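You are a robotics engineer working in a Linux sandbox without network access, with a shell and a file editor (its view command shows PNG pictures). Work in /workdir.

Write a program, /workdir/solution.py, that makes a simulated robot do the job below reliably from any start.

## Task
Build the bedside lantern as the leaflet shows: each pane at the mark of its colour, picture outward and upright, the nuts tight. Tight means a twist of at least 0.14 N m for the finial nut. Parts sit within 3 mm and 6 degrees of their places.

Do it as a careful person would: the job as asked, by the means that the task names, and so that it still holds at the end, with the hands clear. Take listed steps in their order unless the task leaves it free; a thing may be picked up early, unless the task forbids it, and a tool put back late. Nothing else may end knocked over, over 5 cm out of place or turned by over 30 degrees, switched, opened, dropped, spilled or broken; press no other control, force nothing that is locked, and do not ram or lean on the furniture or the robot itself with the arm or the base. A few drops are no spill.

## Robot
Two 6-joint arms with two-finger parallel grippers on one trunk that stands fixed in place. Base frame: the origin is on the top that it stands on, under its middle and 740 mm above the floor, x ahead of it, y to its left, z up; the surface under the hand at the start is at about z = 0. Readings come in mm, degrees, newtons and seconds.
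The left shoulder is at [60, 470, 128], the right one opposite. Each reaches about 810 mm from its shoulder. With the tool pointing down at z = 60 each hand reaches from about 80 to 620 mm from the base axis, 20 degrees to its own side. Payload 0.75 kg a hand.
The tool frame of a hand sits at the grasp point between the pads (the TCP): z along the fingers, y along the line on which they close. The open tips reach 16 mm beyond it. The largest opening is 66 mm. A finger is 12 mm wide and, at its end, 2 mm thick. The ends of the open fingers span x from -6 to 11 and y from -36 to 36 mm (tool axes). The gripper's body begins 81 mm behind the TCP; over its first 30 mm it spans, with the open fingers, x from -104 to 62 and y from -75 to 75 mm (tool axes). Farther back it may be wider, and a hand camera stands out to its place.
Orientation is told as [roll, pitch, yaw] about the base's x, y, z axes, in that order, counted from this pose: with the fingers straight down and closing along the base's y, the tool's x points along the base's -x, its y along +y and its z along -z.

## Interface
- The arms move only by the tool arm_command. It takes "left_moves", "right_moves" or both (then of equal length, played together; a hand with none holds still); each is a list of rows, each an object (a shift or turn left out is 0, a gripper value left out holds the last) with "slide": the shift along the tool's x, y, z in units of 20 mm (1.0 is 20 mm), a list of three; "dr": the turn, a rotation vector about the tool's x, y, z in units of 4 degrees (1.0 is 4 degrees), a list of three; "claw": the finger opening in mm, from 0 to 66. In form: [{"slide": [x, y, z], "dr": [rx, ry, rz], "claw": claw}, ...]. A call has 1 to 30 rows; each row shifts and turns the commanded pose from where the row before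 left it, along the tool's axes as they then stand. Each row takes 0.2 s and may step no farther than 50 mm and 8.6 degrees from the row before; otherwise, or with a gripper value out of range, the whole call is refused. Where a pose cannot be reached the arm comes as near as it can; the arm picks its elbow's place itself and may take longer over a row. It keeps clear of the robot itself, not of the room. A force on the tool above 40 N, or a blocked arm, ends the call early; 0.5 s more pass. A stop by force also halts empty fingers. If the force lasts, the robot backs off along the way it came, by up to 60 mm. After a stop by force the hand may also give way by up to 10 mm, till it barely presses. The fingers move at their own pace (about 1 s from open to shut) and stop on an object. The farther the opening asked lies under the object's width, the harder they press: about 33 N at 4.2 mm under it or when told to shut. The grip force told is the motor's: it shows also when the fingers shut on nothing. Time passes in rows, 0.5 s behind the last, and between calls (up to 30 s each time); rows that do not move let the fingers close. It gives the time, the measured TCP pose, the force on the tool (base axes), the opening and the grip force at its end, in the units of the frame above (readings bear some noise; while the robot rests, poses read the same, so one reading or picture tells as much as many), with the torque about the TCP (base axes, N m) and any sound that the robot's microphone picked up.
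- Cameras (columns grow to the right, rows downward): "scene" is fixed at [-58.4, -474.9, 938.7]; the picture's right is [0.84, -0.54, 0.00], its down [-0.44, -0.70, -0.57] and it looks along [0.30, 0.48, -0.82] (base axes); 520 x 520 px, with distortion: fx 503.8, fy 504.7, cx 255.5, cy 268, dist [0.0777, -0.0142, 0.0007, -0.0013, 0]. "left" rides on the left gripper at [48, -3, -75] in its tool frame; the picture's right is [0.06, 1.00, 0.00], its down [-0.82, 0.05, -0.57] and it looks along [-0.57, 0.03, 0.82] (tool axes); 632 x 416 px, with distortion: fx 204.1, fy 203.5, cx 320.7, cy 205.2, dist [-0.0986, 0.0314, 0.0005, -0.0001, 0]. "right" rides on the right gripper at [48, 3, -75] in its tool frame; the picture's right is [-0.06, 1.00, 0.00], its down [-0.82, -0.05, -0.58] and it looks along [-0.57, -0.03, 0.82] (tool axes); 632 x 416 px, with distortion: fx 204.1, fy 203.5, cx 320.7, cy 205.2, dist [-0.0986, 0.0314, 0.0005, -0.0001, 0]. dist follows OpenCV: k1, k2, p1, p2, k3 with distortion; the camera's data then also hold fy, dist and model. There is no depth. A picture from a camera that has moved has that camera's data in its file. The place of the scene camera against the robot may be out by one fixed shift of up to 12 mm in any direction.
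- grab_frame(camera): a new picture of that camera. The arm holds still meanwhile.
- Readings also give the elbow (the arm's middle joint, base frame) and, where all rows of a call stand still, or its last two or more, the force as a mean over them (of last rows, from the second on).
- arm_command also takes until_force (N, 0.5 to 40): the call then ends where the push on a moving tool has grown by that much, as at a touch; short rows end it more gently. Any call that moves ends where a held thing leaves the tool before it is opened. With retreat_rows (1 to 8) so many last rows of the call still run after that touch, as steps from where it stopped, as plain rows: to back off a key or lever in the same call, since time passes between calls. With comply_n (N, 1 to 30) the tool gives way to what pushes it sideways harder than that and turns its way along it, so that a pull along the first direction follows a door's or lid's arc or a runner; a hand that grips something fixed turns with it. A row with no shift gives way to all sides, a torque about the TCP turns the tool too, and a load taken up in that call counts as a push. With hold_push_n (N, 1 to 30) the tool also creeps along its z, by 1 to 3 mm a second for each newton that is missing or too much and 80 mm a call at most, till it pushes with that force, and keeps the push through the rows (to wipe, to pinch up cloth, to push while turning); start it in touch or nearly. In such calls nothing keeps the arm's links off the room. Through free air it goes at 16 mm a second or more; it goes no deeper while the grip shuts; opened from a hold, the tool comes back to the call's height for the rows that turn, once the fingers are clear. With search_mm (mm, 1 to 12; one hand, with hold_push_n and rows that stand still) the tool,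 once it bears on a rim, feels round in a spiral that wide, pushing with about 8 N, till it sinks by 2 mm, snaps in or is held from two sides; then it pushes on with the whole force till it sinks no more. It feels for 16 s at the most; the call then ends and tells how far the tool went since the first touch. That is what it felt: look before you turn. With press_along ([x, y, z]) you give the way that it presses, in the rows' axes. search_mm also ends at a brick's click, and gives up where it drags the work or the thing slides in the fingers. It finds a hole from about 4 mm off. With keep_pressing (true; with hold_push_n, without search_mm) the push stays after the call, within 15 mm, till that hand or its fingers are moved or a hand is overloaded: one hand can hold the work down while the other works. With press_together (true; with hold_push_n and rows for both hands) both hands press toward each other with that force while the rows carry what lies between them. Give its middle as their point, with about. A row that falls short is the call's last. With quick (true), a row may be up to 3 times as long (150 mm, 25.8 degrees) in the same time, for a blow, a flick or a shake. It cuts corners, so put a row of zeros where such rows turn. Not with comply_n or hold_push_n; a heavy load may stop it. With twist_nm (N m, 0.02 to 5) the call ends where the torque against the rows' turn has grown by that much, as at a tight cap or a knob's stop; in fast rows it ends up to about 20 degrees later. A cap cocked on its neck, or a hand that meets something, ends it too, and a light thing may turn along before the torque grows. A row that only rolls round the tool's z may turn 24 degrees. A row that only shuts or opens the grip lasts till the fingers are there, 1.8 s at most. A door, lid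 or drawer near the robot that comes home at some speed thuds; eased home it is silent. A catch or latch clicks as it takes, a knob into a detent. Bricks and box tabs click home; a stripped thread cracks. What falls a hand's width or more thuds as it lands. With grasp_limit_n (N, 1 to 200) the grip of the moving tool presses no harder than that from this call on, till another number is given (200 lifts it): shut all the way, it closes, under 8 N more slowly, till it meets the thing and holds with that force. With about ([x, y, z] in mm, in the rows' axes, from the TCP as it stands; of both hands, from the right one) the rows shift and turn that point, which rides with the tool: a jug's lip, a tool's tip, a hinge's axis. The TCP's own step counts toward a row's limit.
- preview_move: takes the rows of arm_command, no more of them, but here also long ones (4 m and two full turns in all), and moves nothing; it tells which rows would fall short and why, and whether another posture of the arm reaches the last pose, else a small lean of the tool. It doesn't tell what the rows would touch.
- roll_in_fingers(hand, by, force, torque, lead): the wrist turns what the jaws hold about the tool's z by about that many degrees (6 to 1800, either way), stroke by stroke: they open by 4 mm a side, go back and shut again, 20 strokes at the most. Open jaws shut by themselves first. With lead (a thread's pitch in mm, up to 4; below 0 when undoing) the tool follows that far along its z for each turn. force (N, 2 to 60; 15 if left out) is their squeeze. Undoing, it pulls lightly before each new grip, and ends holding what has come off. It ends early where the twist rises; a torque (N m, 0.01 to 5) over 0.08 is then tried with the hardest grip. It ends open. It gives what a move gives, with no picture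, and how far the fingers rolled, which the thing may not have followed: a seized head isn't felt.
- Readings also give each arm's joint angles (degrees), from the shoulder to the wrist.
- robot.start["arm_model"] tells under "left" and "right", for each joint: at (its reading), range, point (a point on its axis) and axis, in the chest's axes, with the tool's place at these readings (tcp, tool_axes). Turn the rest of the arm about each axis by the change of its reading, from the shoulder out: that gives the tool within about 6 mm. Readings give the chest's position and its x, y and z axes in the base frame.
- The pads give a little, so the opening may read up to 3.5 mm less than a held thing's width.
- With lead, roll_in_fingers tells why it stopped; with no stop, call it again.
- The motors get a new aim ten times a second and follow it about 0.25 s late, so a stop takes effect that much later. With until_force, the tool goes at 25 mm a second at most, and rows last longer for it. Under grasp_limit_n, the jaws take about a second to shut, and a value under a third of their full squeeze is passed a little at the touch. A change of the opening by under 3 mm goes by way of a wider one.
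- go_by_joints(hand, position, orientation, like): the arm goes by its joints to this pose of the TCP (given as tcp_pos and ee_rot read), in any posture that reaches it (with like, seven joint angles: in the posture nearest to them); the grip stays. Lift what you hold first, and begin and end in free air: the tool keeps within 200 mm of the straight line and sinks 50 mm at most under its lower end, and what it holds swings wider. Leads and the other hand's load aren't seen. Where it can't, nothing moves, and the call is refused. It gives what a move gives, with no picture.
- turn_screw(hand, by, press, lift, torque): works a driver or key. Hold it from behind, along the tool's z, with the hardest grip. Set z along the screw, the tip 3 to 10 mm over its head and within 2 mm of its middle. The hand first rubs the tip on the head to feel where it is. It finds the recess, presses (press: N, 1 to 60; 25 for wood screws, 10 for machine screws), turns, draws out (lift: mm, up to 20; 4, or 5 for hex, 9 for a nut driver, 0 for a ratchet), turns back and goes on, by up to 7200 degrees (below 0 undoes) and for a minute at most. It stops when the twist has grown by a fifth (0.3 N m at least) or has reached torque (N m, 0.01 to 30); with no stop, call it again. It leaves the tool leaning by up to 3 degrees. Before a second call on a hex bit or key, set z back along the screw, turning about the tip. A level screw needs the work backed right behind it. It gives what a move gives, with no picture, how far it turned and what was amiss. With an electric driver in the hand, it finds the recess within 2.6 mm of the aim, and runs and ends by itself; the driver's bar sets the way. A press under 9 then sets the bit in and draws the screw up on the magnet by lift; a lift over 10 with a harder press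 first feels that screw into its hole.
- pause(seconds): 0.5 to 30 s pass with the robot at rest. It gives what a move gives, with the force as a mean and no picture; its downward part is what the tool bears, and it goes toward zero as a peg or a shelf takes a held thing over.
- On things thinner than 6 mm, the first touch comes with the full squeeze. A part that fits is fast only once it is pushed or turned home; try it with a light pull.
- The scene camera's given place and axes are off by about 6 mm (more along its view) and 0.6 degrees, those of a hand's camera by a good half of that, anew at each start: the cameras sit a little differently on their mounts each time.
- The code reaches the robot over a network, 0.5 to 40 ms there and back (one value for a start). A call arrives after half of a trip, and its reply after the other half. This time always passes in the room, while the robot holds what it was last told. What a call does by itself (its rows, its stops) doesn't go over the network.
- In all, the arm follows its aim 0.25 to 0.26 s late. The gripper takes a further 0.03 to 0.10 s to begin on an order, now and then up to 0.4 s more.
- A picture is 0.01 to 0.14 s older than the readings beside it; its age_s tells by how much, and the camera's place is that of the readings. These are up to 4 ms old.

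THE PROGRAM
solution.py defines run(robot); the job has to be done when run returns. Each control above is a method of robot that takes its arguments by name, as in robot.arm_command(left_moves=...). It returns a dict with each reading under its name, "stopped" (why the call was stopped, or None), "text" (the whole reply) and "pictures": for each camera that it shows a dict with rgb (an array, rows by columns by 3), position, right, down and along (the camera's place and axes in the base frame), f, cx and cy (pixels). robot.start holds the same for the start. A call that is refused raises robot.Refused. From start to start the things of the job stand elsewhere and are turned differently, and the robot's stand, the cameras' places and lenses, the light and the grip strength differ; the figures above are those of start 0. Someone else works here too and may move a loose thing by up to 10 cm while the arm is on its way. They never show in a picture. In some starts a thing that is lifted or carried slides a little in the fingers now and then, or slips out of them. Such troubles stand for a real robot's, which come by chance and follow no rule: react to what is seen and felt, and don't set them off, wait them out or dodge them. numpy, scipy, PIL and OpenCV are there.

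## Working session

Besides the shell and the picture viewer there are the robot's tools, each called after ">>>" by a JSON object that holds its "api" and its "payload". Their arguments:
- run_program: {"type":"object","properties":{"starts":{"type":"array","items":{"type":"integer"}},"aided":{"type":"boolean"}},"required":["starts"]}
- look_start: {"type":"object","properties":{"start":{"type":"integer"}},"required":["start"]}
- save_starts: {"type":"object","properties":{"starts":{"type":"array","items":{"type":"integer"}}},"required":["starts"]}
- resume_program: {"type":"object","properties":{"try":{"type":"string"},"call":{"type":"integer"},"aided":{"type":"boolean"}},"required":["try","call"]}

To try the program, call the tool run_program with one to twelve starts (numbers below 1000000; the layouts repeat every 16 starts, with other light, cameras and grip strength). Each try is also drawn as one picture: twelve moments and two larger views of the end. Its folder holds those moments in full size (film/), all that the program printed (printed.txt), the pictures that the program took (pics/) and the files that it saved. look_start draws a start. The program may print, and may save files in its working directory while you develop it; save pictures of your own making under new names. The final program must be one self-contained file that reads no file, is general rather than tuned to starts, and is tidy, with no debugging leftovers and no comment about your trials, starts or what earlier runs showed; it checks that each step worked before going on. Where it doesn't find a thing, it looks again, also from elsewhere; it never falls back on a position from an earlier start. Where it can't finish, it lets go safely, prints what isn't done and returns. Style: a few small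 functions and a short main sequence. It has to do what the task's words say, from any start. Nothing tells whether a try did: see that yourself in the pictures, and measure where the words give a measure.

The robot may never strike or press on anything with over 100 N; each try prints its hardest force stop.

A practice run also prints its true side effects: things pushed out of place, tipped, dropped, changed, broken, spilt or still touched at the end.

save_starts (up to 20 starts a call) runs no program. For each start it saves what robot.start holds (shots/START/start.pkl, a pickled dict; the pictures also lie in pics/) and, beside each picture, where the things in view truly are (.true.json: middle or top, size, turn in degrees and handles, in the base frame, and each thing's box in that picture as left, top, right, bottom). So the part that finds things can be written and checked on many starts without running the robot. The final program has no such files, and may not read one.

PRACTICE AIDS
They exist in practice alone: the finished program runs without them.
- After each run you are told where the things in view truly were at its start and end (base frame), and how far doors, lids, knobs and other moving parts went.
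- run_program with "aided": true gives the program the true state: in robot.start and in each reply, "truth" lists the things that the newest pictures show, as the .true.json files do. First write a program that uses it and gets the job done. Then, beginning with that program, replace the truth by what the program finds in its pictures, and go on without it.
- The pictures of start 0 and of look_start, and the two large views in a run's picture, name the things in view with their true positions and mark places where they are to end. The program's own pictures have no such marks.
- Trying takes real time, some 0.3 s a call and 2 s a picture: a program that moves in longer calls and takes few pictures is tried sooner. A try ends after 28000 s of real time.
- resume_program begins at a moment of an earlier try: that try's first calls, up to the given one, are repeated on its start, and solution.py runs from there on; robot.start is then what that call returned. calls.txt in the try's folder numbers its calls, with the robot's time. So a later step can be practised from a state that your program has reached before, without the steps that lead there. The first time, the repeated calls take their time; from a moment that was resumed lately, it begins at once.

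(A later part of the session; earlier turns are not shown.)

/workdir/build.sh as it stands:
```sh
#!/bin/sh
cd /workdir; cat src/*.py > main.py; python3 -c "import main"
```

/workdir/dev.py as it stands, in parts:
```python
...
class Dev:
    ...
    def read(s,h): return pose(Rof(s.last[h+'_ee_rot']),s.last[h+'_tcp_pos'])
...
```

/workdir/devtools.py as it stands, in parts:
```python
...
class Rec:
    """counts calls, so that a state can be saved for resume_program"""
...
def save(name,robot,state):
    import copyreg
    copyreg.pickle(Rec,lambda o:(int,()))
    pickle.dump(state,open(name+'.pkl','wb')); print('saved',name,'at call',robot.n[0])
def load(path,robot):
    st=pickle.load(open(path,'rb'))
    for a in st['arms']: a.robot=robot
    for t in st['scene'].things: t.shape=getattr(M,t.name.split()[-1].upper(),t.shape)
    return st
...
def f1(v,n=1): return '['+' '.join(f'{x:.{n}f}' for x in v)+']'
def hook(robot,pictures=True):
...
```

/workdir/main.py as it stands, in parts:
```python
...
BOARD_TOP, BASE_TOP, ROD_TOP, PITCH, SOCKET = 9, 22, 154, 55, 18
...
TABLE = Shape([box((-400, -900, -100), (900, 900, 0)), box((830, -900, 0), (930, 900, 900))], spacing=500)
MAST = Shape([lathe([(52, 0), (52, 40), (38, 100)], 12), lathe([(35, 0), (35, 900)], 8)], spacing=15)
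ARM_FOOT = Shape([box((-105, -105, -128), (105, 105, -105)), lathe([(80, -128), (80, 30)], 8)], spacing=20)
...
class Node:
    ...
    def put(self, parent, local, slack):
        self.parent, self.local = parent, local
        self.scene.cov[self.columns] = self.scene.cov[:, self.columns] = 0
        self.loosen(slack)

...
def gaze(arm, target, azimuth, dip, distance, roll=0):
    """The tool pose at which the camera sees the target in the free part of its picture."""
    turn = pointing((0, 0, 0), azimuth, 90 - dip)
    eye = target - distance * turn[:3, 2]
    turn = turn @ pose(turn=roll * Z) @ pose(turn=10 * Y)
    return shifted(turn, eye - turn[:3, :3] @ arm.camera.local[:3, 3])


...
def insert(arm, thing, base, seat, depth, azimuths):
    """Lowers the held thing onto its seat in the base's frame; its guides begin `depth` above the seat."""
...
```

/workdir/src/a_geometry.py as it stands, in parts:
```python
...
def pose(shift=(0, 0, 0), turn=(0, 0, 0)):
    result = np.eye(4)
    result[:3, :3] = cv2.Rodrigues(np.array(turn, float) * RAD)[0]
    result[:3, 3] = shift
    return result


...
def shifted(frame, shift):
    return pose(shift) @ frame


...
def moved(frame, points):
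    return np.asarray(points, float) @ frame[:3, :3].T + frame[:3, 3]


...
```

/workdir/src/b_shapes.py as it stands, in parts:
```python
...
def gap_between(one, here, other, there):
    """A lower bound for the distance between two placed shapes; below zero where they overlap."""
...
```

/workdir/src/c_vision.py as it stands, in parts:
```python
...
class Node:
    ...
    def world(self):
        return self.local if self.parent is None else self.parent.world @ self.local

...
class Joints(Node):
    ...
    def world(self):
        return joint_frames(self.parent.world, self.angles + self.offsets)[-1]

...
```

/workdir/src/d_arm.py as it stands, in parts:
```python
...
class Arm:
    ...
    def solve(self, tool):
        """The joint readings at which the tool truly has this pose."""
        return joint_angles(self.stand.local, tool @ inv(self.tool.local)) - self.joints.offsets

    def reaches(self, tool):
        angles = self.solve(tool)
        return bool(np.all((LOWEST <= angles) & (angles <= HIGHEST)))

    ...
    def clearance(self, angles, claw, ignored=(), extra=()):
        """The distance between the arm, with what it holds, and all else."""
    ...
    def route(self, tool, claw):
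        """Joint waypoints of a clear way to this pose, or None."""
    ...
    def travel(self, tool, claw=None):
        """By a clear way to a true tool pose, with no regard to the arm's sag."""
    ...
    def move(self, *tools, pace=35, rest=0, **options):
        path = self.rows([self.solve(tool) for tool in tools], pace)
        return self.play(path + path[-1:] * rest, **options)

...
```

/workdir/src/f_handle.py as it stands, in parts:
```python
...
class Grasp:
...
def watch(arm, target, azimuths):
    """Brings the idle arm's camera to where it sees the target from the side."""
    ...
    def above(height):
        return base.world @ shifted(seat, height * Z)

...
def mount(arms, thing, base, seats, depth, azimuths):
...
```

```bash
cd /workdir && cat src/c_vision.py src/d_arm.py
```

```text
# ---------------------------------------------------------------- pictures

class Photo:
    """A picture from a hand's camera, with the part that its own fingers leave free."""

    def __init__(self, picture, mount, gap):
        self.rgb = picture["rgb"]
        self.image = cv2.GaussianBlur(np.sqrt(self.rgb.astype(np.float32) + 8) / 5, (0, 0), 0.6)
        self.focal = np.array([picture["f"], picture["fy"]])
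        self.centre = np.array([picture["cx"], picture["cy"]])
        self.dist = np.array(picture["dist"], float)
        height, width = self.rgb.shape[:2]
        self.free = np.pad(np.ones((height - 64, width - 8), np.uint8), ((4, 60), (4, 4)))
        if gap is not None:
            for finger, border in zip(fingers(gap), (width, 0)):
                a, b, c, d = self.pixels(moved(inv(mount), finger))
                outline = np.int32([[b, a, c, c - (0, 14), (border, c[1] - 22), (border, height), (d[0], height), d]])
                cv2.polylines(cv2.fillPoly(self.free, outline, 0), outline, True, 0, 7)

    def pixels(self, points):
        """Where points, given in the camera's axes, lie in the picture."""
        x, y = np.moveaxis(np.clip(points[..., :2] / np.maximum(points[..., 2:], 1e-3), -3, 3), -1, 0)
        k1, k2, p1, p2 = self.dist[:4]
        square = x * x + y * y
        gain = 1 + k1 * square + k2 * square ** 2 + 2 * (p1 * y + p2 * x)
        return np.stack([x * gain + p2 * square, y * gain + p1 * square], -1) * self.focal + self.centre

    def shows(self, points):
        column, row = np.moveaxis(self.pixels(points).round().astype(int), -1, 0)
        height, width = self.free.shape
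        return (self.free[row.clip(0, height - 1), column.clip(0, width - 1)] > 0) & (points[..., 2] > 20)

    def project(self, frame, edges):
        """Pixels and normals of edge samples, their lengths in pixels, and how a step of the frame moves them."""
        points = moved(frame, edges[:, 0])
        pixels = self.pixels(points)
        slope = (self.pixels(points[:, None] + 0.01 * frame[:3, :3].T) - pixels[:, None]) * 100
        along = np.einsum("nk,nkj->nj", edges[:, 1], slope)
        normals = unit(along)[:, ::-1] * (-1, 1)
        across = np.einsum("nkj,nj->nk", slope, normals)
        return pixels, normals, norm(along, axis=1), np.c_[across, np.cross(edges[:, 0], across) * RAD]

    def contrast(self, pixels, normals, reach):
        """Edge strength across each sample, in steps of half a pixel from -reach to reach."""
        offsets = np.arange(-reach - 0.5, reach + 0.6, 0.5)[:, None]
        values = 0
        for side in (-1.2, 0, 1.2):
            where = np.float32((pixels + side * normals[:, ::-1] * (1, -1))[:, None] + offsets * normals[:, None])
            values += cv2.remap(self.image, where, None, cv2.INTER_CUBIC, borderMode=cv2.BORDER_REPLICATE) / 3
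        return norm(values[:, 2:] - values[:, :-2], axis=-1)


def nearest_edges(strength, reach):
    """Offset in pixels and trust of the best edge in each contrast profile."""
    inner, offsets = strength[:, 1:-1], np.arange(-reach + 0.5, reach, 0.5)
    peaks = (inner >= strength[:, :-2]) & (inner > strength[:, 2:])
    best = (peaks * np.sqrt(inner) * np.exp(-(offsets / reach) ** 2)).argmax(1)
    rows = np.arange(len(best))
    a, b, c = (strength[rows, best + k] for k in range(3))
    trust = peaks[rows, best] * np.clip(b / 0.09 - 0.3, 0, 1)
    return offsets[best] + np.clip(0.25 * (a - c) / np.minimum(a - 2 * b + c, -1e-6), -0.5, 0.5), trust


def coarse_step(photo, frame, edges, cov):
    """Random search, within the uncertainty, for the step that lays the edges best on the picture's."""
    pixels, normals, lengths, slopes = photo.project(frame, edges[::1 + len(edges) // 250])
    slopes = slopes @ np.linalg.cholesky(cov)
    spread = np.percentile(norm(slopes, axis=1), 70)
    if spread < 0.7:
        return np.zeros(6)
    reach = int(min(4 * spread + 3, 60))
    strength = photo.contrast(pixels, normals, reach)
    strength = strength / (strength + 0.12)
    strength = (strength - cv2.blur(strength, (25, 1))) * np.float32(lengths.clip(0, 3) / lengths.clip(0, 3).sum())[:, None]
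    random, best, size = np.random.default_rng(0), np.zeros((1, 6)), 1.2
    while size * spread > 0.25:
        steps = np.vstack([best, best[random.integers(len(best), size=1200)] + size * random.normal(size=(1200, 6))])
        smooth = cv2.GaussianBlur(strength, (25, 1), min(4, 0.5 * size * spread))
        columns = (2 * (steps @ slopes.T + reach) + 0.5).astype(int).clip(0, 4 * reach)
        score = smooth[np.arange(len(slopes)), columns].sum(1) - 0.002 * (steps ** 2).sum(1)
        best, size = steps[np.argsort(-score)[:20]], size * 0.5
    return np.linalg.cholesky(cov) @ best[0]


def fit_edges(photo, frame, edges, cov):
    """The step of the frame that fits the picture, its covariance, and the share of edges that are found."""
    step = coarse_step(photo, frame, edges, cov)
    for reach in (3, 2, 2):
        pixels, normals, lengths, slopes = photo.project(nudged(frame, step), edges)
        offsets, trust = nearest_edges(photo.contrast(pixels, normals, reach), reach)
        wanted, lengths = offsets + slopes @ step, lengths.clip(0, 4) / 4
        for scale in (reach / 2, 0.7, 0.5):
            weights = trust * lengths / (1 + ((slopes @ step - wanted) / scale) ** 2) ** 2 / 0.5 ** 2
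            left = inv(inv(cov) + slopes.T @ (slopes * weights[:, None]))
            step = left @ slopes.T @ (weights * wanted)
    return step, left, (trust * lengths)[abs(slopes @ step - wanted) < 0.8].sum() / lengths.sum()


# ---------------------------------------------------------------- the estimate

class Node:
    """A frame that rides on a parent; its small error is six numbers of the filter's state."""

    def __init__(self, scene, parent=None, local=np.eye(4), slack=np.zeros(6), shape=None, name=""):
        self.scene, self.shape, self.name = scene, shape, name
        self.columns = slice(len(scene.cov), len(scene.cov) + 6)
        scene.cov = np.pad(scene.cov, (0, 6))
        scene.nodes.append(self)
        self.put(parent, local, slack)

    def put(self, parent, local, slack):
        self.parent, self.local = parent, local
        self.scene.cov[self.columns] = self.scene.cov[:, self.columns] = 0
        self.loosen(slack)

    def loosen(self, slack):
        self.scene.cov[self.columns, self.columns] += np.diag(np.square(slack))

    def correct(self, step):
        self.local = nudged(self.local, step)

    @property
    def world(self):
        return self.local if self.parent is None else self.parent.world @ self.local

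    def own_twists(self):
        return adjoint(self.world)

    def twists(self):
        """How each number of the state moves this frame."""
        twists = np.zeros((6, len(self.scene.cov))) if self.parent is None else self.parent.twists()
        twists[:, self.columns] = self.own_twists()
        return twists


class Joints(Node):
    """The joints of an arm, whose true angles lie off the readings by constant amounts."""
    angles = offsets = np.zeros(6)

    def correct(self, step):
        self.offsets = self.offsets + step

    @property
    def world(self):
        return joint_frames(self.parent.world, self.angles + self.offsets)[-1]

    def own_twists(self):
        frames = joint_frames(self.parent.world, self.angles + self.offsets)
        return np.array([adjoint(frame)[:, 3:] @ axis for frame, (_, axis) in zip(frames, LINKS)]).T


class Scene:
    """All frames, and the covariance of their errors."""

    def __init__(self):
        self.cov, self.nodes = np.zeros((0, 0)), []
        self.fixtures = [(TABLE, pose()), (MAST, pose())]

    @property
    def things(self):
        return [node for node in self.nodes if node.shape is not None]

    def visible_edges(self, photo, eye, thing, frame):
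        edges = thing.shape.edges(moved(inv(frame), eye[:3, 3]))
        edges = edges[photo.shows(moved(inv(eye) @ frame, edges[:, 0]))]
        for other in self.things:
            back = inv(frame if other is thing else other.world)
            edges = edges[~other.shape.hides(moved(back @ frame, edges[:, 0]), moved(back, eye[:3, 3]))]
        return edges

    def measure(self, photo, camera, thing, edges=None, needed=0.3):
        """Fits a thing to a photo and, if enough of its edges are found, updates all. None if it is not in view."""
        frame, eye = thing.world, camera.world
        edges = self.visible_edges(photo, eye, thing, frame) if edges is None else edges
        if len(edges) < 12:
            return None
        effect = inv(adjoint(frame)) @ (thing.twists() - camera.twists())
        cov = effect @ self.cov @ effect.T + np.diag(np.square([0.12, 0.12, 0.12, 0.06, 0.06, 0.06]))
        step, left, found = fit_edges(photo, inv(eye) @ frame, edges, cov)
        if found >= needed:
            gain = self.cov @ effect.T @ inv(cov)
            self.cov = self.cov - gain @ (cov - left) @ gain.T
            self.cov = (self.cov + self.cov.T) / 2
            for node in self.nodes:
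                node.correct(gain[node.columns] @ step)
        return found


# ---------------------------------------------------------------- the arms

REACH_OF_JOINTS = np.array([9, 9, 7, 4, 4, 2])


class Arm:
    """One arm: its calibrated tool and camera, and its motion."""

    def __init__(self, robot, scene, name):
        self.robot, self.scene, self.name = robot, scene, name
        self.side = 1 if name == "left" else -1
        self.root = pose((60, 470 * self.side, 128))
        self.other = None
        scene.fixtures.append((ARM_FOOT, self.root))
        self.stand = Node(scene, None, self.root, (4, 2, 1.5, 0.25, 0.25, 0.25))
        self.joints = Joints(scene, self.stand, slack=(0.8, 0.5, 0.5, 2.5, 1.5, 2.5))
        self.tool = Node(scene, self.joints, slack=(0.5, 0.5, 0.7, 0.15, 0.15, 0.15))
        picture = robot.start["pictures"][name]
        self.note(robot.start)
        self.command, self.claw = self.reading, 66
        camera = pose(picture["position"])
        camera[:3, :3] = Rotation.from_matrix(np.c_[picture["right"], picture["down"], picture["along"]]).as_matrix()
        self.camera = Node(scene, self.tool, inv(self.reading) @ camera, (2.5, 2.5, 5, 0.3, 0.3, 0.3))

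    def note(self, reply):
        self.reply = reply
        turn = Rotation.from_euler("xyz", reply[self.name + "_ee_rot"], degrees=True).as_rotvec(degrees=True)
        self.reading = pose(reply[self.name + "_tcp_pos"], turn) @ pose(turn=180 * Y)
        angles = joint_angles(self.root, self.reading)
        if self.joints.angles.any():
            travel = min(norm((angles - self.joints.angles) * (2, 2, 2, 1, 1, 1)) / 150, 1)
            self.tool.loosen(np.array([0.25, 0.25, 0.25, 0.06, 0.06, 0.06]) * math.sqrt(travel))
        self.joints.angles = angles
        self.gap = reply[self.name + "_finger_gap"]
        self.force = np.array(reply[self.name + "_contact_force"])

    def solve(self, tool):
        """The joint readings at which the tool truly has this pose."""
        return joint_angles(self.stand.local, tool @ inv(self.tool.local)) - self.joints.offsets

    def reaches(self, tool):
        angles = self.solve(tool)
        return bool(np.all((LOWEST <= angles) & (angles <= HIGHEST)))

    def play(self, path, claw=None, **options):
        """Commands a list of joint angles, one for each row."""
        self.claw = self.claw if claw is None else claw
        for first in range(0, len(path), 30):
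            rows = []
            for angles in path[first:first + 30]:
                goal = joint_frames(self.root, angles)[-1]
                step, self.command = unpose(inv(self.command) @ goal), goal
                rows.append({"slide": list(step[:3] / 20), "dr": list(step[3:] / 4), "claw": self.claw})
            self.note(self.robot.arm_command(**{self.name + "_moves": rows}, **options))
            if self.reply["stopped"]:
                self.command = self.reading
                return False
        return True

    @property
    def aim(self):
        return joint_angles(self.root, self.command)

    def rows(self, waypoints, pace):
        """Joint angles, row by row, through the waypoints at about this many mm a row, with a soft start and stop."""
        fine = [self.aim]
        for goal in waypoints:
            fine += list(np.linspace(fine[-1], goal, 2 + int(abs(goal - fine[-1]).max() / 3))[1:])
        frames = [joint_frames(self.root, angles)[-1] for angles in fine]
        steps = np.array([unpose(inv(a) @ b) for a, b in zip(frames, frames[1:])])
        cost = np.r_[0, np.cumsum(np.maximum(norm(steps[:, :3], axis=1) / pace, norm(steps[:, 3:], axis=1) / 8) + 1e-6)]
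        speed = np.ones(1) if cost[-1] <= 0.5 else np.r_[0.5, np.ones(max(math.ceil(cost[-1] - 1), 0)), 0.5]
        marks = np.cumsum(speed) / speed.sum() * cost[-1]
        return list(np.array([np.interp(marks, cost, column) for column in np.array(fine).T]).T)

    def body(self, angles, claw):
        frames = joint_frames(self.stand.local, angles + self.joints.offsets)
        return [(gripper(round(claw)), frames[-1] @ self.tool.local), (ARM_TUBE, frames[3])]

    def clearance(self, angles, claw, ignored=(), extra=()):
        """The distance between the arm, with what it holds, and all else."""
        body = self.body(angles, claw)
        held = [thing for thing in self.scene.things if thing.parent is self.tool]
        body += [(thing.shape, body[0][1] @ thing.local) for thing in held if thing not in ignored]
        others = [(thing.shape, thing.world) for thing in self.scene.things if thing not in [*held, *ignored]]
        arms = min(gap_between(*a, *b) for a in body for b in self.other.body(self.other.joints.angles, self.other.gap))
        return min(arms - 25, *(gap_between(*a, *b) for a in body for b in [*others, *self.scene.fixtures, *extra]))

    def raised(self, tool, height):
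        """This pose higher up, drawn in toward the shoulder as far as the reach demands."""
        inward = unit((self.root[:3, 3] - tool[:3, 3]) * (1, 1, 0))
        poses = (shifted(tool, height * Z + step * inward) for step in range(0, 200, 10))
        return next(filter(self.reaches, poses), tool)

    def route(self, tool, claw):
        """Joint waypoints of a clear way to this pose, or None."""
        start, goal = self.joints.angles, self.solve(tool)
        needed = min(14, self.clearance(start, claw) - 1.5, self.clearance(goal, claw) - 1.5)
        lifts = sorted(itertools.product((0, 40, 90, 160, 240), repeat=2), key=sum)
        detours = [[], [self.solve(self.home)]]
        for detour, (first, last) in itertools.product(detours, lifts):
            way = [start, self.solve(self.raised(self.tool.world, first)), *detour, self.solve(self.raised(tool, last)), goal]
            steps = [q for a, b in zip(way, way[1:]) for q in np.linspace(a, b, 2 + int(norm((b - a) * REACH_OF_JOINTS) / 20))]
            if all(self.clearance(q, claw) > needed for q in steps[3::4] + steps):
                return way[1:]
        return None

    def travel(self, tool, claw=None):
        """By a clear way to a true tool pose, with no regard to the arm's sag."""
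        way = self.route(tool, max(self.gap, claw or 0))
        if way is None:
            raise Failure(f"the {self.name} arm finds no clear way")
        path = self.rows(way, 35)
        if not self.play(path + path[-1:], claw):
            raise Failure(f"the {self.name} arm was stopped on its way")

    @property
    def home(self):
        return pointing((150, 290 * self.side, 270), -62 * self.side)

    def move(self, *tools, pace=35, rest=0, **options):
        path = self.rows([self.solve(tool) for tool in tools], pace)
        return self.play(path + path[-1:] * rest, **options)

    def slide(self, tool, pace=12, **options):
        """On a straight line to a true tool pose, with the command as far ahead of the joints as it is now."""
        lead, start = self.aim - self.joints.angles, self.tool.world
        count = 1 + int(norm(tool[:3, 3] - start[:3, 3]) / 15)
        line = [self.solve(between(start, tool, (k + 1) / count)) + lead for k in range(count)]
        return self.play(self.rows(line, pace), **options)

    def grip(self, claw, rows=2, **options):
        self.play([self.aim] * rows, claw, **options)

    def photo(self, masked=True):
        reply = self.robot.grab_frame(camera=self.name)
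        return Photo(reply["pictures"][self.name], self.camera.local, self.gap if masked else None)
```

```bash
cd /workdir && cat src/e_look.py src/f_handle.py devtools.py solution.py
```

```text
# ---------------------------------------------------------------- looking

def look(arm, things=None, photo=None):
    """Takes a photo and updates the estimate. Gives the share of edges found for each thing in view."""
    photo, eye = photo or arm.photo(), arm.camera.world[:3, 3]
    found = {}
    for thing in sorted(things or arm.scene.things, key=lambda t: norm(t.world[:3, 3] - eye) / t.shape.radius):
        share = arm.scene.measure(photo, arm.camera, thing)
        if share is not None:
            found[thing] = share
    return found


def measure_mount(arm, photo):
    """Finds the camera's place on the gripper from the outline of the open fingers."""
    shares = np.linspace(0.05, 0.95, 12)[:, None]
    edges = np.vstack([np.stack([finger[a] + shares * (finger[b] - finger[a]), 0 * shares + (finger[b] - finger[a]) / 12], 1)
                       for finger in fingers(arm.gap) for a, b in ((0, 2), (1, 3), (0, 1))])
    return arm.scene.measure(photo, arm.camera, arm.tool, edges, 0.6)


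def gaze(arm, target, azimuth, dip, distance, roll=0):
    """The tool pose at which the camera sees the target in the free part of its picture."""
    turn = pointing((0, 0, 0), azimuth, 90 - dip)
    eye = target - distance * turn[:3, 2]
    turn = turn @ pose(turn=roll * Z) @ pose(turn=10 * Y)
    return shifted(turn, eye - turn[:3, :3] @ arm.camera.local[:3, 3])


# ---------------------------------------------------------------- picking and placing

PAD = np.array([3, 0, 11])


class Grasp:
    """A way to hold a part: the tool's pose in the part's frame, and the width between the fingers."""

    def __init__(self, point, yaw, lean, width, cost=0):
        self.tool = pointing(point, yaw, lean) @ pose(-PAD)
        self.width, self.opening, self.cost = width, min(width + 18, 66), abs(lean) + cost


LEANS = (0, 10, -10, 20, -20, 30, -30, 40, -40)
GRASPS = {
    POST: [Grasp((0, 0, 100), yaw, lean, 22) for yaw in range(0, 360, 90) for lean in (*LEANS, 50)],
    PANE: [Grasp((0, aside, 101), yaw, lean, 3, abs(aside)) for yaw in (90, 270) for lean in LEANS for aside in (0, 15, -15)],
    FRAME: [Grasp(moved(pose(turn=side * Z), (54.5, 0, 6)), side + yaw, lean, 41)
            for side in range(0, 360, 90) for yaw in (90, 270) for lean in LEANS[:5]],
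    NUT: [Grasp((0, 0, 7.5), yaw, 0, 20) for yaw in range(0, 360, 30)],
    CANDLE: [Grasp((0, 0, 30), yaw, lean, 38) for yaw in range(0, 360, 15) for lean in LEANS[:7]],
    ROOF: [Grasp((0, 0, 36), yaw, lean, 12) for yaw in range(0, 360, 15) for lean in LEANS[:7]],
}


def strain(arm, tool):
    """How awkward a pose is for the arm; infinite if it is out of reach."""
    angles = arm.solve(tool)
    room = np.minimum(angles - LOWEST, HIGHEST - angles)
    return np.inf if room.min() < 0 else (np.clip((20, 20, 30, 100, 15, 80) - room, 0, None) * (1, 1, 1.2, 0.3, 1, 0.2)).sum()


def plan(arms, thing, goals, grasps, lift):
    """The easiest arm, grasp and goal pose by which the thing can be taken and set down from a height, or None."""
    options = []
    for arm, grasp in itertools.product(arms, grasps):
        start = thing.world @ grasp.tool
        cost = grasp.cost + strain(arm, start) + strain(arm, shifted(start, 45 * Z))
        for goal in goals if cost < np.inf else ():
            end = goal @ grasp.tool
            options.append((cost + strain(arm, end) + strain(arm, shifted(end, lift * Z)), arm, grasp, goal))
    for cost, arm, grasp, goal in sorted(options, key=lambda option: option[0]):
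        ends = [shifted(frame @ grasp.tool, height * Z) for frame in (thing.world, goal) for height in (0, 25)]
        if cost < np.inf and all(arm.clearance(arm.solve(end), grasp.opening, [thing]) > 0.5 for end in ends):
            return arm, grasp, goal
    return None


def pick(arm, thing, grasp):
    """Takes the thing and lifts it a little."""
    arm.travel(shifted(thing.world @ grasp.tool, 60 * Z), grasp.opening)
    look(arm)
    arm.slide(shifted(thing.world @ grasp.tool, 42 * Z))
    for height in (22, 8, 0):
        arm.slide(shifted(thing.world @ grasp.tool, height * Z))
        if height == 22:
            look(arm, [thing])
    arm.grip(0, 4)
    thing.put(arm.tool, inv(arm.tool.world) @ thing.world, (1, 1.5, 1, 1.5, 1.5, 2))
    arm.slide(shifted(arm.tool.world, 45 * Z))
    look(arm, [thing])


def watch(arm, target, azimuths):
    """Brings the idle arm's camera to where it sees the target from the side."""
    for azimuth, distance, dip in itertools.product(azimuths, (220, 280, 340), (20, 35)):
        view = gaze(arm, target, azimuth, dip, distance)
        if arm.reaches(view) and arm.clearance(arm.solve(view), 66) > 30 and arm.route(view, 66):
            arm.travel(view, 66)
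            return True
    return False


def carry(arm, thing, goal, **options):
    """Slides the held thing to a pose, and gives its offset from that pose."""
    arm.slide(goal @ inv(thing.local), **options)
    return unpose(inv(goal) @ thing.world)


def insert(arm, thing, base, seat, depth, azimuths):
    """Lowers the held thing onto its seat in the base's frame; its guides begin `depth` above the seat."""
    def above(height):
        return base.world @ shifted(seat, height * Z)

    def observe():
        for viewer in (arm, arm.other):
            look(viewer, [base, *[part for part in arm.scene.things if part.parent is base], thing])

    arm.travel(above(depth + 35) @ inv(thing.local))
    watch(arm.other, above(depth + 20)[:3, 3], azimuths)
    observe()
    for attempt in range(5):
        for height in (22, 14, 8, 4, 2):
            carry(arm, thing, above(depth + height))
            if height in (14, 4):
                observe()
        carry(arm, thing, above(depth - 2))
        offset = carry(arm, thing, above(depth - 6))
        if offset[2] < 3:
            break
        carry(arm, thing, above(depth + 30))
        thing.loosen((1, 1, 1, 1.5, 1.5, 1.5))
        observe()
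    else:
        raise Failure(f"the {thing.name} does not go in")
    for height in [*range(depth - 30, 15, -25), *[h for h in (8, 3) if h < depth - 6], 0, -2]:
        carry(arm, thing, above(height))


def release(arm, thing, parent, local, grasp):
    arm.grip(grasp.width + 12, 3)
    thing.put(parent, local, (0.5, 0.5, 1, 0.4, 0.4, 1.5))
    arm.slide(shifted(arm.tool.world, 50 * Z))


def mount(arms, thing, base, seats, depth, azimuths):
    goals = [base.world @ seat for seat in seats]
    choice = plan(arms, thing, goals, GRASPS[thing.shape], depth + 35)
    if choice is None:
        raise Failure(f"no arm can bring the {thing.name} to its place")
    arm, grasp, goal = choice
    seat = inv(base.world) @ goal
    pick(arm, thing, grasp)
    insert(arm, thing, base, seat, depth, azimuths)
    release(arm, thing, base, seat, grasp)
    look(arm)
    look(arm.other)


import sys,pickle,json,time
sys.path[:0]=['/workdir','/workdir/tools']
import main as M
from main import *
np.set_printoptions(suppress=True,linewidth=200,precision=2)
SH={'lantern base':'BASE','corner post':'POST','lantern pane':'PANE','top frame':'FRAME','finial nut':'NUT','battery candle':'CANDLE','lantern roof':'ROOF'}
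def truth_things(scene,T,kinds=SH):
    out={}
    for x in T:
        n=x['name']
        if n not in kinds: continue
        c=x['centre'];foot=np.array([c[0],c[1],x['foot_top_z'][0]]);P=pose(foot,(x['yaw']+90)*Z);sl=(1,1,.3,.2,.2,1)
        if x['tilt']>5: continue
        if n=='lantern pane': P=pose(foot+[2*(x['tilt']>0),0,0],-x['tilt']*Y);sl=(1,1,.3,.2,1,.5)
        out.setdefault(SH[n].lower(),[]).append(Node(scene,None,P,sl,getattr(M,SH[n]),SH[n].lower()))
    return out
def draw(photo,arm,things=None,sc=2,flip=True):
    s=arm.scene; im=cv2.resize((255*(photo.rgb/255.)**.7).astype(np.uint8)[...,::-1],None,fx=sc,fy=sc,interpolation=cv2.INTER_CUBIC); eye=arm.camera.world
    for t in things if things is not None else s.things:
        E=s.visible_edges(photo,eye,t,t.world)
        for u in photo.pixels(moved(inv(eye)@t.world,E[:,0])): cv2.circle(im,tuple(np.int32(((u+.5)*sc-.5)*16)),10,(0,255,0),-1,cv2.LINE_AA,4)
    return im[::-1,::-1].copy() if flip else im
class Fake:
    def __init__(s,i): s.start=pickle.load(open(f'/workdir/shots/{i}/start.pkl','rb'))
def sd(scene,a,b):
    e=inv(adjoint(a.world))@(a.twists()-b.twists()); return np.sqrt(np.diag(e@scene.cov@e.T))
class Rec:
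    """counts calls, so that a state can be saved for resume_program"""
    def __init__(s,robot): s.__dict__['r']=robot; s.__dict__['n']=[0]
    def __getattr__(s,k):
        if k in('start','Refused'): return getattr(s.r,k)
        def call(**kw):
            s.n[0]+=1; return getattr(s.r,k)(**kw)
        return call
def save(name,robot,state):
    import copyreg
    copyreg.pickle(Rec,lambda o:(int,()))
    pickle.dump(state,open(name+'.pkl','wb')); print('saved',name,'at call',robot.n[0])
def load(path,robot):
    st=pickle.load(open(path,'rb'))
    for a in st['arms']: a.robot=robot
    for t in st['scene'].things: t.shape=getattr(M,t.name.split()[-1].upper(),t.shape)
    return st
def park(a): a.move(pointing((110,250*a.side,260),-80*a.side))
def quick_start(robot):
    sc=Scene(); arms=[Arm(robot,sc,h) for h in('left','right')]; arms[0].other,arms[1].other=arms[::-1]
    T={(x['name'],tuple(x['centre'])):x for x in robot.start['truth']}.values(); W=truth_things(sc,T); base=W['base'][0]
    for a in arms: a.move(shifted(a.tool.world,(0,0,max(0,240-a.tool.world[2,3]))),pointing((110,250*a.side,260),-80*a.side))
    for a in arms:
        c=base.world[:3,3]+40*Z; az=heading(c-a.root[:3,3])
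        for k,(da,dip,roll) in enumerate([(0,50,0),(25,45,60),(-20,45,80),(-30,50,0),(0,40,-70),(30,50,-50),(0,65,0)]):
            T=gaze(a,c,az+da,dip,340,roll)
            for _ in range(30):
                if not a.reaches(T): T=shifted(T,10*unit((a.root[:3,3]-T[:3,3])*[1,1,0]))
            a.move(T,rest=1)
            p=a.photo(False); measure_mount(a,p); p=a.photo(); r=look(a,[base]+W['frame']+W['post'],p)
        print(a.name,a.joints.offsets,{t.name:round(float(v),2) for t,v in r.items()})
        if a.side<0 or 1: park(a)
    return dict(scene=sc,arms=arms,W=W)
import glob
from PIL import Image
def pic(f):
    d={k:np.array(v) if isinstance(v,list) else v for k,v in json.load(open(f[:-4]+'.json')).items()}; d['rgb']=np.array(Image.open(f)); return d
def campose(p):
    c=pose(p['position']); c[:3,:3]=Rotation.from_matrix(np.c_[p['right'],p['down'],p['along']]).as_matrix(); return c
def replay_to(a,p,m0,gap=66.):
    T=campose(p)@inv(m0); a.note({a.name+'_tcp_pos':T[:3,3],a.name+'_ee_rot':Rotation.from_matrix((T@pose(turn=180*Y))[:3,:3]).as_euler('xyz',degrees=True),a.name+'_finger_gap':gap,a.name+'_contact_force':[0,0,0]})
NP=[0]
def show(a,things=None,tag='',sc=2):
    p=a.photo(); r=look(a,things,p); NP[0]+=1; cv2.imwrite(f'o{NP[0]:03d}{tag}{a.name[0]}.png',draw(p,a,things,sc)); return {t.name:round(float(v),2) for t,v in r.items()}
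def err(thing,goal): return unpose(inv(goal)@thing.world)
def carry(a,thing,goal,**k): return a.slide(goal@inv(thing.world)@a.tool.world,**k)

LOG=[None]
def log(*a):
    if LOG[0] is None: LOG[0]=open('log.txt','w')
    print(*a,file=LOG[0],flush=True)
def f1(v,n=1): return '['+' '.join(f'{x:.{n}f}' for x in v)+']'
def hook(robot,pictures=True):
    look0,carry0,plan0=M.look,M.carry,M.plan
    def look(arm,things=None,photo=None):
        photo=photo or arm.photo(); before={t:inv(arm.camera.world)@t.world for t in arm.scene.things}; r=look0(arm,things,photo)
        log(robot.n[0],' look',arm.name[0],*[f"{t.name}:{v:.2f}/{norm(unpose(inv(before[t])@inv(arm.camera.world)@t.world)[:3]):.1f}" for t,v in r.items()])
        if pictures: cv2.imwrite(f'o{robot.n[0]:04d}{arm.name[0]}.jpg',draw(photo,arm,list(r)))
        return r
    def carry(arm,thing,goal,**k):
        r=carry0(arm,thing,goal,**k); log(robot.n[0],'  carry z',round(goal[2,3],1),f1(r),'F',f1(arm.force,0),'gap',arm.gap,arm.reply['stopped'] or ''); return r
    def plan(arms,thing,*a,**k):
        t=time.process_time(); r=plan0(arms,thing,*a,**k)
        log(robot.n[0],'PLAN',thing.name,f1(thing.world[:3,3]),r and (r[0].name,f1(unpose(r[1].tool)),r[1].cost,f1(r[2][:3,3])),round(time.process_time()-t,1),'s'); return r
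    M.look,M.carry,M.plan=look,carry,plan
    for n in ('pick','insert','release','watch'):
        def wrap(f,n=n):
            def g(arm,*a,**k):
                r=f(arm,*a,**k); t=a[0]
                log(robot.n[0],n.upper(),arm.name[0],'t',arm.reply['clock'],'gap',arm.gap,f1(arm.tool.world[:3,3]),f1(unpose(t.local)) if isinstance(t,Node) else r); return r
            return g
        setattr(M,n,wrap(getattr(M,n)))
import sys; sys.path.insert(0,'/workdir')
from devtools import *
def run(robot):
    robot=Rec(robot); robot.n[0]=97; st=load('/workdir/runs/015_start2/post1.pkl',robot); L,R=st['arms']; W=st['W']; sc=st['scene']; base=W['base'][0]; hook(robot)
    L.other,R.other=R,L; sc.fixtures=[(TABLE,pose()),(MAST,pose()),(ARM_FOOT,L.root),(ARM_FOOT,R.root)]
    p=st['post']; p.put(base,inv(base.world)@p.world,(.3,.3,.3,.2,.2,.5))
    R.travel(R.home)
    ks=sorted([k for k in range(4) if k!=st['k']],key=lambda k:-norm(moved(base.world@pose(turn=90*k*Z),(55,55,0))-L.root[:3,3]))
    for k,post in zip(ks,sorted([t for t in W['post'] if t is not p],key=lambda t:t.world[1,3])):
        M.mount([L],post,base,[pose(turn=90*k*Z)@pose((55,55,SOCKET),90*j*Z) for j in range(4)],136,(135,120,45,60,90))
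    save('posts',robot,st)
    pane=min(W['pane'],key=lambda t:t.world[1,3]+t.world[0,3]); pane.local=pane.local@pose(turn=180*Z)
    M.mount([L],pane,base,[pose(turn=270*Z)@pose((55,0,22))],116,(135,120,45,60,90))
    save('pane1',robot,st)
```

```bash
cd /workdir && export OMP_NUM_THREADS=1 && cat > /tmp/dbg.py <<'E'
import sys; sys.path.insert(0,'/workdir')
from devtools import *
st=load('/workdir/runs/015_start2/post1.pkl',None); L,R=st['arms']; W=st['W']; sc=st['scene']; base=W['base'][0]
L.other,R.other=R,L; sc.fixtures=[(TABLE,pose()),(MAST,pose()),(ARM_FOOT,L.root),(ARM_FOOT,R.root)]
p=st['post']; p.put(base,inv(base.world)@p.world,(.3,.3,.3,.2,.2,.5))
print('R',R.tool.world[:3,3],R.joints.angles,'L',L.tool.world[:3,3], 'home',R.solve(R.home),R.reaches(R.home))
a=R
start,goal=a.joints.angles,a.solve(a.home)
for q in np.linspace(start,goal,12):
    body=a.body(q,66)
    names=[t.name for t in sc.things]+['table','mast','footL','footR']
    obs=[(t.shape,t.world) for t in sc.things]+sc.fixtures
    g=[(min(gap_between(*b,*o) for b in body),n) for o,n in zip(obs,names)]
    arms=min(gap_between(*x,*y) for x in body for y in L.body(L.joints.angles,L.gap))
    print(f1(body[0][1][:3,3],0),round(arms),[(n,round(v)) for v,n in sorted(g)[:3]])
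t=time.time(); print(a.route(a.home,66),time.time()-t)
E
python3 /tmp/dbg.py
```

```text
R [122.12  31.77 231.83] [103.11  31.38  72.34 -62.41  78.64  99.49] L [207.54  63.45 173.37] home [ 62.12 -18.71  98.41   4.7   99.47   0.12] True
[122 32 232] 7 [('mast', -26), ('footR', 68), ('base', 72)]
[151 -0 238] -10 [('mast', -33), ('base', 57), ('footR', 66)]
[174 -34 243] 5 [('mast', -17), ('base', 56), ('footR', 64)]
[190 -68 247] -1 [('mast', 7), ('base', 51), ('footR', 62)]
[201 -102 250] -2 [('mast', 31), ('base', 58), ('footR', 60)]
[206 -135 253] 15 [('base', 34), ('footR', 57), ('mast', 57)]
[207 -167 256] 27 [('base', 48), ('footR', 54), ('mast', 81)]
[202 -197 258] 44 [('footR', 50), ('base', 65), ('mast', 107)]
[194 -224 261] 52 [('footR', 46), ('base', 83), ('mast', 128)]
[182 -249 264] 67 [('footR', 42), ('base', 102), ('mast', 141)]
[167 -271 267] 81 [('footR', 38), ('base', 122), ('mast', 151)]
[150 -290 270] 49 [('footR', 33), ('base', 142), ('mast', 158)]
None 0.13801336288452148
```

```bash
cd /workdir && sed -i 's/    R.travel(R.home)/    L.move(shifted(L.tool.world,60*Z),L.home); R.move(shifted(R.tool.world,(40,-40,20)),R.home)/' solution.py && cat solution.py
```

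```text
import sys; sys.path.insert(0,'/workdir')
from devtools import *
def run(robot):
    robot=Rec(robot); robot.n[0]=97; st=load('/workdir/runs/015_start2/post1.pkl',robot); L,R=st['arms']; W=st['W']; sc=st['scene']; base=W['base'][0]; hook(robot)
    L.other,R.other=R,L; sc.fixtures=[(TABLE,pose()),(MAST,pose()),(ARM_FOOT,L.root),(ARM_FOOT,R.root)]
    p=st['post']; p.put(base,inv(base.world)@p.world,(.3,.3,.3,.2,.2,.5))
    L.move(shifted(L.tool.world,60*Z),L.home); R.move(shifted(R.tool.world,(40,-40,20)),R.home)
    ks=sorted([k for k in range(4) if k!=st['k']],key=lambda k:-norm(moved(base.world@pose(turn=90*k*Z),(55,55,0))-L.root[:3,3]))
    for k,post in zip(ks,sorted([t for t in W['post'] if t is not p],key=lambda t:t.world[1,3])):
        M.mount([L],post,base,[pose(turn=90*k*Z)@pose((55,55,SOCKET),90*j*Z) for j in range(4)],136,(135,120,45,60,90))
    save('posts',robot,st)
    pane=min(W['pane'],key=lambda t:t.world[1,3]+t.world[0,3]); pane.local=pane.local@pose(turn=180*Z)
    M.mount([L],pane,base,[pose(turn=270*Z)@pose((55,0,22))],116,(135,120,45,60,90))
    save('pane1',robot,st)
```

>>> {"api": "resume_program", "payload": {"try": "015_start2", "call": 97, "aided": true}}

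```text
start 2: the program crashed; ended at 153 s after 49 calls; force stops 0; side effects: lantern post3 is still touched; picture: runs/017_start2/film.png
truly, at the start (base frame, mm): lantern base middle [261.0, 15.0, 86.0], turned -180.0 degrees; battery candle middle [130.0, -212.0, 19.0], turned -87.0 degrees; corner post middle [225.0, 190.0, 69.0], turned -90.0 degrees; corner post middle [225.0, 256.0, 69.0], turned -90.0 degrees; corner post middle [225.0, 322.0, 69.0], turned -90.0 degrees; corner post middle [225.0, 388.0, 69.0], turned -90.0 degrees; lantern pane middle [443.0, 355.0, 67.0], turned -90.0 degrees; lantern pane middle [325.0, 220.0, 67.0], turned -90.0 degrees; lantern pane middle [323.0, 355.0, 67.0], turned -90.0 degrees; lantern pane middle [443.0, 220.0, 67.0], turned -90.0 degrees; top frame middle [410.0, -155.0, 25.0], turned -90.0 degrees; lantern roof middle [399.0, -357.0, 28.0], turned -93.0 degrees; finial nut middle [229.0, -255.0, 21.0], turned -77.0 degrees; finial nut middle [297.0, -249.0, 21.0], turned -168.0 degrees; finial nut middle [411.0, -285.0, 21.0], turned 90.0 degrees; finial nut middle [469.0, -285.0, 21.0], turned 90.0 degrees
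truly, at the end (base frame, mm): lantern base middle [261.0, 15.0, 86.0], turned -180.0 degrees; battery candle middle [130.0, -212.0, 19.0], turned -87.0 degrees; corner post middle [206.0, 70.0, 87.0], turned -89.0 degrees; corner post middle [317.0, -40.0, 87.0], turned -179.0 degrees; corner post middle [223.0, 323.0, 110.0], turned -90.0 degrees; corner post middle [225.0, 388.0, 69.0], turned -90.0 degrees; lantern pane middle [442.0, 355.0, 67.0], turned -90.0 degrees; lantern pane middle [325.0, 220.0, 67.0], turned -90.0 degrees; lantern pane middle [323.0, 355.0, 67.0], turned -90.0 degrees; lantern pane middle [443.0, 220.0, 67.0], turned -90.0 degrees; top frame middle [410.0, -155.0, 25.0], turned -90.0 degrees; lantern roof middle [399.0, -357.0, 28.0], turned -93.0 degrees; finial nut middle [229.0, -255.0, 21.0], turned -77.0 degrees; finial nut middle [297.0, -249.0, 21.0], turned -168.0 degrees; finial nut middle [411.0, -285.0, 21.0], turned 90.0 degrees; finial nut middle [469.0, -285.0, 21.0], turned 90.0 degrees
Traceback (most recent call last):
  File "solution.py", line 10, in run
    M.mount([L],post,base,[pose(turn=90*k*Z)@pose((55,55,SOCKET),90*j*Z) for j in range(4)],136,(135,120,45,60,90))
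    ~~~~~~~^^^^^^^^^^^^^^^^^^^^^^^^^^^^^^^^^^^^^^^^^^^^^^^^^^^^^^^^^^^^^^^^^^^^^^^^^^^^^^^^^^^^^^^^^^^^^^^^^^^^^^^^
  File "/workdir/main.py", line 699, in mount
    insert(arm, thing, base, seat, depth, azimuths)
    ~~~~~~^^^^^^^^^^^^^^^^^^^^^^^^^^^^^^^^^^^^^^^^^
  File "/workdir/devtools.py", line 95, in g
    r=f(arm,*a,**k); t=a[0]
  File "/workdir/main.py", line 664, in insert
    arm.travel(above(depth + 35) @ inv(thing.local))
    ~~~~~~~~~~^^^^^^^^^^^^^^^^^^^^^^^^^^^^^^^^^^^^^^
  File "/workdir/main.py", line 519, in travel
    raise Failure(f"the {self.name} arm finds no clear way")
main.Failure: the left arm finds no clear way
```

```bash
cd /workdir/runs/017_start2 && cat log.txt; ls
```

```text
99 PLAN post [225.5 255.9 9.1] ('left', '[-2.9 0.0 111.0 0.0 150.0 0.0]', 30, '[316.9 -41.2 27.2]') 0.1 s
101  look l base:0.85/1.4 post:0.88/1.4 pane:0.68/1.6 post:0.79/1.5 pane:0.85/4.3 post:0.77/1.0 post:0.92/1.5 pane:0.97/1.6 frame:0.83/1.5 pane:0.82/2.5
104  look l post:0.88/0.2
109  look l post:0.88/0.5
109 PICK l t 112.9 gap 21.3 [222.6 257.7 156.8] [51.5 -1.6 95.2 -0.2 -149.7 -1.4]
111 WATCH r t 122.9 gap 66.1 [377.3 -141.7 270.1] True
112  look l base:0.94/0.4 post:0.86/0.1
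113  look r base:0.91/0.6 post:0.76/0.3 post:0.92/0.8
114   carry z 185.2 [0.8 1.3 -13.2 -0.6 1.4 -0.2] F [8 -13 6] gap 21.3 
115   carry z 177.2 [-0.2 -0.1 -0.0 -0.2 0.1 -0.2] F [8 -11 6] gap 21.3 
116  look l base:0.97/0.2 post:0.86/0.0
117  look r base:0.87/0.2 post:0.70/0.2 post:0.90/0.2
118   carry z 171.2 [0.3 0.3 0.1 -0.1 -0.2 0.2] F [7 -11 4] gap 21.3 
119   carry z 167.2 [-0.9 0.8 -0.5 0.0 -0.1 0.4] F [8 -12 5] gap 21.3 
120  look l base:0.98/0.2 post:0.88/0.0
121  look r base:0.86/0.2 post:0.67/0.0 post:0.90/0.2
122   carry z 165.2 [-0.5 0.3 1.9 0.2 -0.1 0.1] F [7 -10 4] gap 21.3 
123   carry z 161.2 [0.5 -0.6 0.7 0.1 -0.1 -0.2] F [6 -10 4] gap 21.3 
124   carry z 157.2 [0.3 -0.4 -2.1 -0.1 0.2 -0.3] F [7 -11 4] gap 21.3 
125   carry z 133.2 [-0.1 -0.1 1.1 0.1 -0.2 0.2] F [7 -10 3] gap 21.3 
126   carry z 108.2 [-0.3 0.1 -0.9 -0.0 -0.0 0.2] F [7 -10 2] gap 21.3 
127   carry z 83.2 [-0.1 -0.2 0.4 0.0 -0.2 0.1] F [3 -7 0] gap 21.3 
128   carry z 58.2 [0.5 1.4 10.4 0.6 -0.5 -0.2] F [2 -2 2] gap 21.3 
129   carry z 35.2 [0.8 0.7 6.0 0.4 -0.7 0.3] F [1 -1 3] gap 21.3 
130   carry z 30.2 [-0.4 0.2 -1.0 0.1 0.2 -0.2] F [-0 0 2] gap 21.3 
131   carry z 27.2 [0.1 0.4 0.5 0.1 0.1 -0.2] F [-0 -1 2] gap 21.3 
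132   carry z 25.2 [0.4 0.4 1.8 -0.1 -0.0 0.2] F [1 -1 6] gap 21.3 
132 INSERT l t 138.1 gap 21.3 [316.9 -38.1 135.1] [51.6 -1.6 95.1 0.3 -149.8 -1.4]
134 RELEASE l t 142.0 gap 34.2 [315.8 -38.2 164.4] [55.0 55.0 18.0 -0.0 0.0 0.0]
135  look l base:0.89/0.5 frame:0.98/0.4 post:0.93/1.0 nut:0.81/0.2
136  look r base:0.64/0.1 post:0.59/0.5 pane:0.54/0.2 pane:0.71/0.2 post:0.54/0.1 pane:0.70/1.0 pane:0.68/0.5 post:0.32/0.3 post:0.31/0.3
136 PLAN post [225.7 322.6 8.8] ('left', '[0.0 2.9 111.0 110.4 110.4 -29.6]', 30, '[207.0 -41.4 26.9]') 0.0 s
138  look l pane:0.62/1.2 base:0.68/0.6 post:0.48/0.9 pane:0.86/0.9 pane:0.94/1.7 pane:0.50/1.1 frame:0.84/0.8 post:0.89/0.6 post:0.66/0.6 nut:0.79/0.6 nut:0.79/0.5 nut:0.99/0.8
141  look l post:0.44/0.2
146  look l post:0.88/1.3
146 PICK l t 153.5 gap 21.3 [223.5 325.3 159.1] [51.5 1.2 96.1 -110.0 -110.4 30.8]
calls.txt
film
film.png
log.txt
o0101l.jpg
o0104l.jpg
o0109l.jpg
o0112l.jpg
o0113r.jpg
o0116l.jpg
o0117r.jpg
o0120l.jpg
o0121r.jpg
o0135l.jpg
o0136r.jpg
o0138l.jpg
o0141l.jpg
o0146l.jpg
pics
printed.txt
solution.py
```

View /workdir/runs/017_start2/film.png

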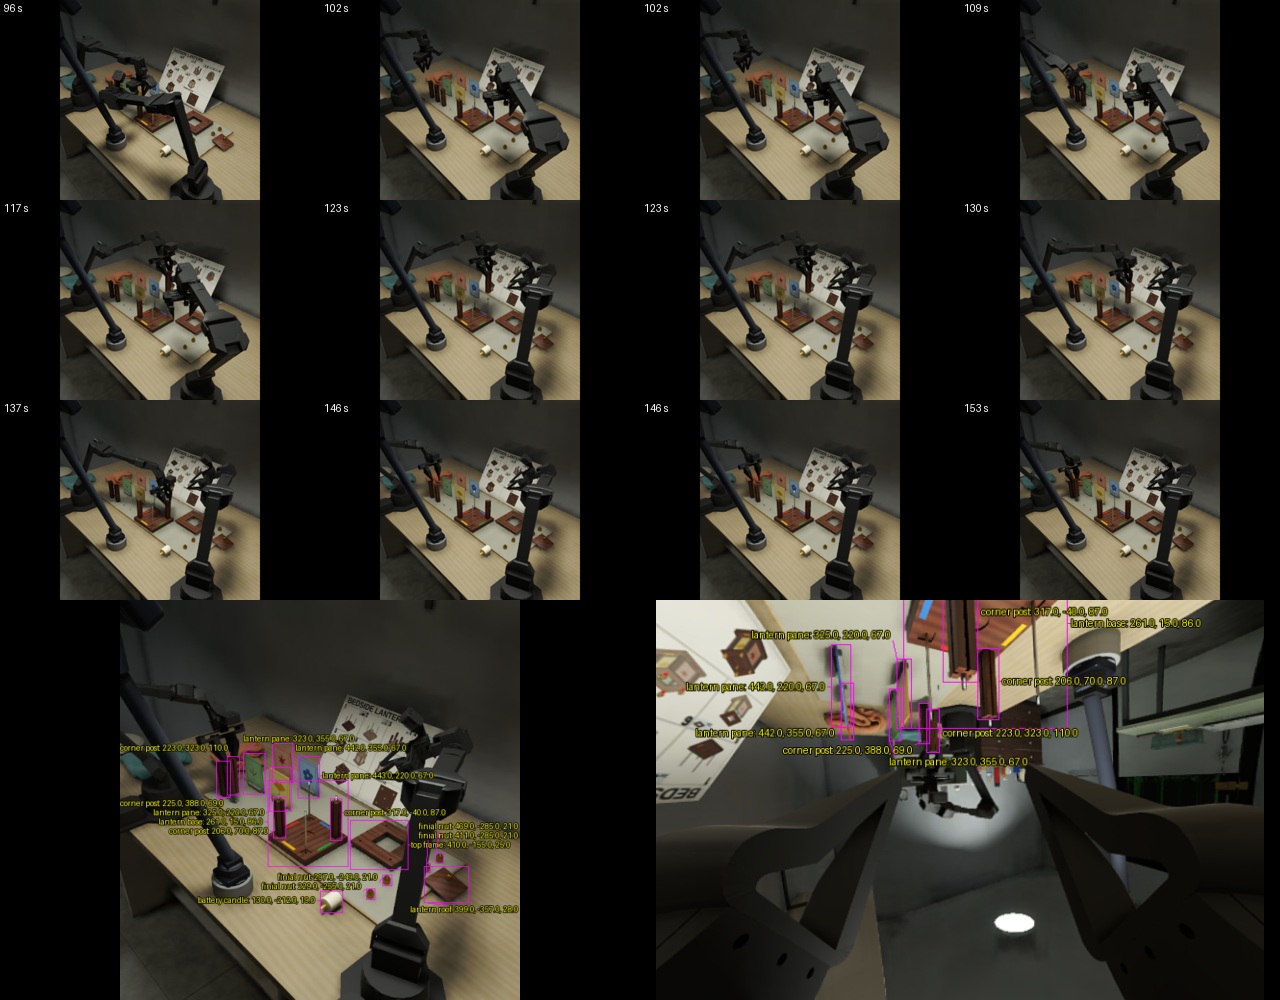

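```bash
cd /workdir && python3 - <<'E'
import re
s=open('src/d_arm.py').read()
s=s.replace('''        arms = min(gap_between(*a, *b) for a in body for b in self.other.body(self.other.joints.angles, self.other.gap))
        return min(arms - 25, *(gap_between(*a, *b) for a in body for b in [*others, *self.scene.fixtures, *extra]))
''','''        gaps = [gap_between(*a, *b) for a in body for b in others + self.scene.fixtures]
        if not alone:
            gaps += [gap_between(*a, *b) - 25 for a in body for b in self.other.body(self.other.joints.angles, self.other.gap)]
        return min(gaps)
''').replace('ignored=(), extra=()','ignored=(), alone=False')
s=s.replace('''        way = self.route(tool, max(self.gap, claw or 0))
        if way is None:
''','''        way = self.route(tool, max(self.gap, claw or 0))
        if way is None and norm(self.other.tool.world - self.other.home) > 40:
            self.other.travel(self.other.home)
            way = self.route(tool, max(self.gap, claw or 0))
        if way is None:
''')
open('src/d_arm.py','w').write(s)
s=open('src/f_handle.py').read()
s=s.replace("grasp.opening, [thing]) > 0.5","grasp.opening, [thing], alone=True) > 0.5")
s=s.replace('''def watch(arm, target, azimuths):
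    """Brings the idle arm's camera to where it sees the target from the side."""
    for azimuth, distance, dip in itertools.product(azimuths, (220, 280, 340), (20, 35)):
        view = gaze(arm, target, azimuth, dip, distance)
        if arm.reaches(view) and arm.clearance(arm.solve(view), 66) > 30 and arm.route(view, 66):
''','''def watch(arm, target, azimuths, poses):
    """Brings the idle arm's camera to where it sees the target from the side, clear of the other arm's poses."""
    busy = [part for tool in poses for part in arm.other.body(arm.other.solve(tool), 66)]
    for azimuth, distance, dip in itertools.product(azimuths, (220, 280, 340), (20, 35)):
        view = gaze(arm, target, azimuth, dip, distance)
        if (arm.reaches(view) and min(gap_between(*a, *b) for a in arm.body(arm.solve(view), 66) for b in busy) > 45
                and arm.clearance(arm.solve(view), 66) > 20 and arm.route(view, 66)):
''')
s=s.replace("watch(arm.other, above(depth + 20)[:3, 3], azimuths)","watch(arm.other, above(depth + 20)[:3, 3], azimuths, [above(h) @ inv(thing.local) for h in (0, depth / 2, depth + 35)])")
open('src/f_handle.py','w').write(s)
E
./build.sh; cat > solution.py <<'E'
import sys; sys.path.insert(0,'/workdir')
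from devtools import *
def run(robot):
    robot=Rec(robot); robot.n[0]=97; st=load('/workdir/runs/015_start2/post1.pkl',robot); L,R=st['arms']; W=st['W']; sc=st['scene']; base=W['base'][0]; hook(robot)
    L.other,R.other=R,L; sc.fixtures=[(TABLE,pose()),(MAST,pose()),(ARM_FOOT,L.root),(ARM_FOOT,R.root)]
    p=st['post']; p.put(base,inv(base.world)@p.world,(.3,.3,.3,.2,.2,.5))
    L.move(shifted(L.tool.world,60*Z),L.home); R.move(shifted(R.tool.world,(40,-40,20)),R.home)
    ks=sorted([k for k in range(4) if k!=st['k']],key=lambda k:-norm(moved(base.world@pose(turn=90*k*Z),(55,55,0))-L.root[:3,3]))
    for k,post in zip(ks,sorted([t for t in W['post'] if t is not p],key=lambda t:t.world[1,3])):
        M.mount([L],post,base,[pose(turn=90*k*Z)@pose((55,55,SOCKET),90*j*Z) for j in range(4)],136,(135,120,45,60,90))
    save('posts',robot,st)
    pane=min(W['pane'],key=lambda t:t.world[1,3]+t.world[0,3]); pane.local=pane.local@pose(turn=180*Z)
    M.mount([L],pane,base,[pose(turn=270*Z)@pose((55,0,22))],116,(135,120,45,60,90))
    save('pane1',robot,st)
E
```

```text
(no output)
```

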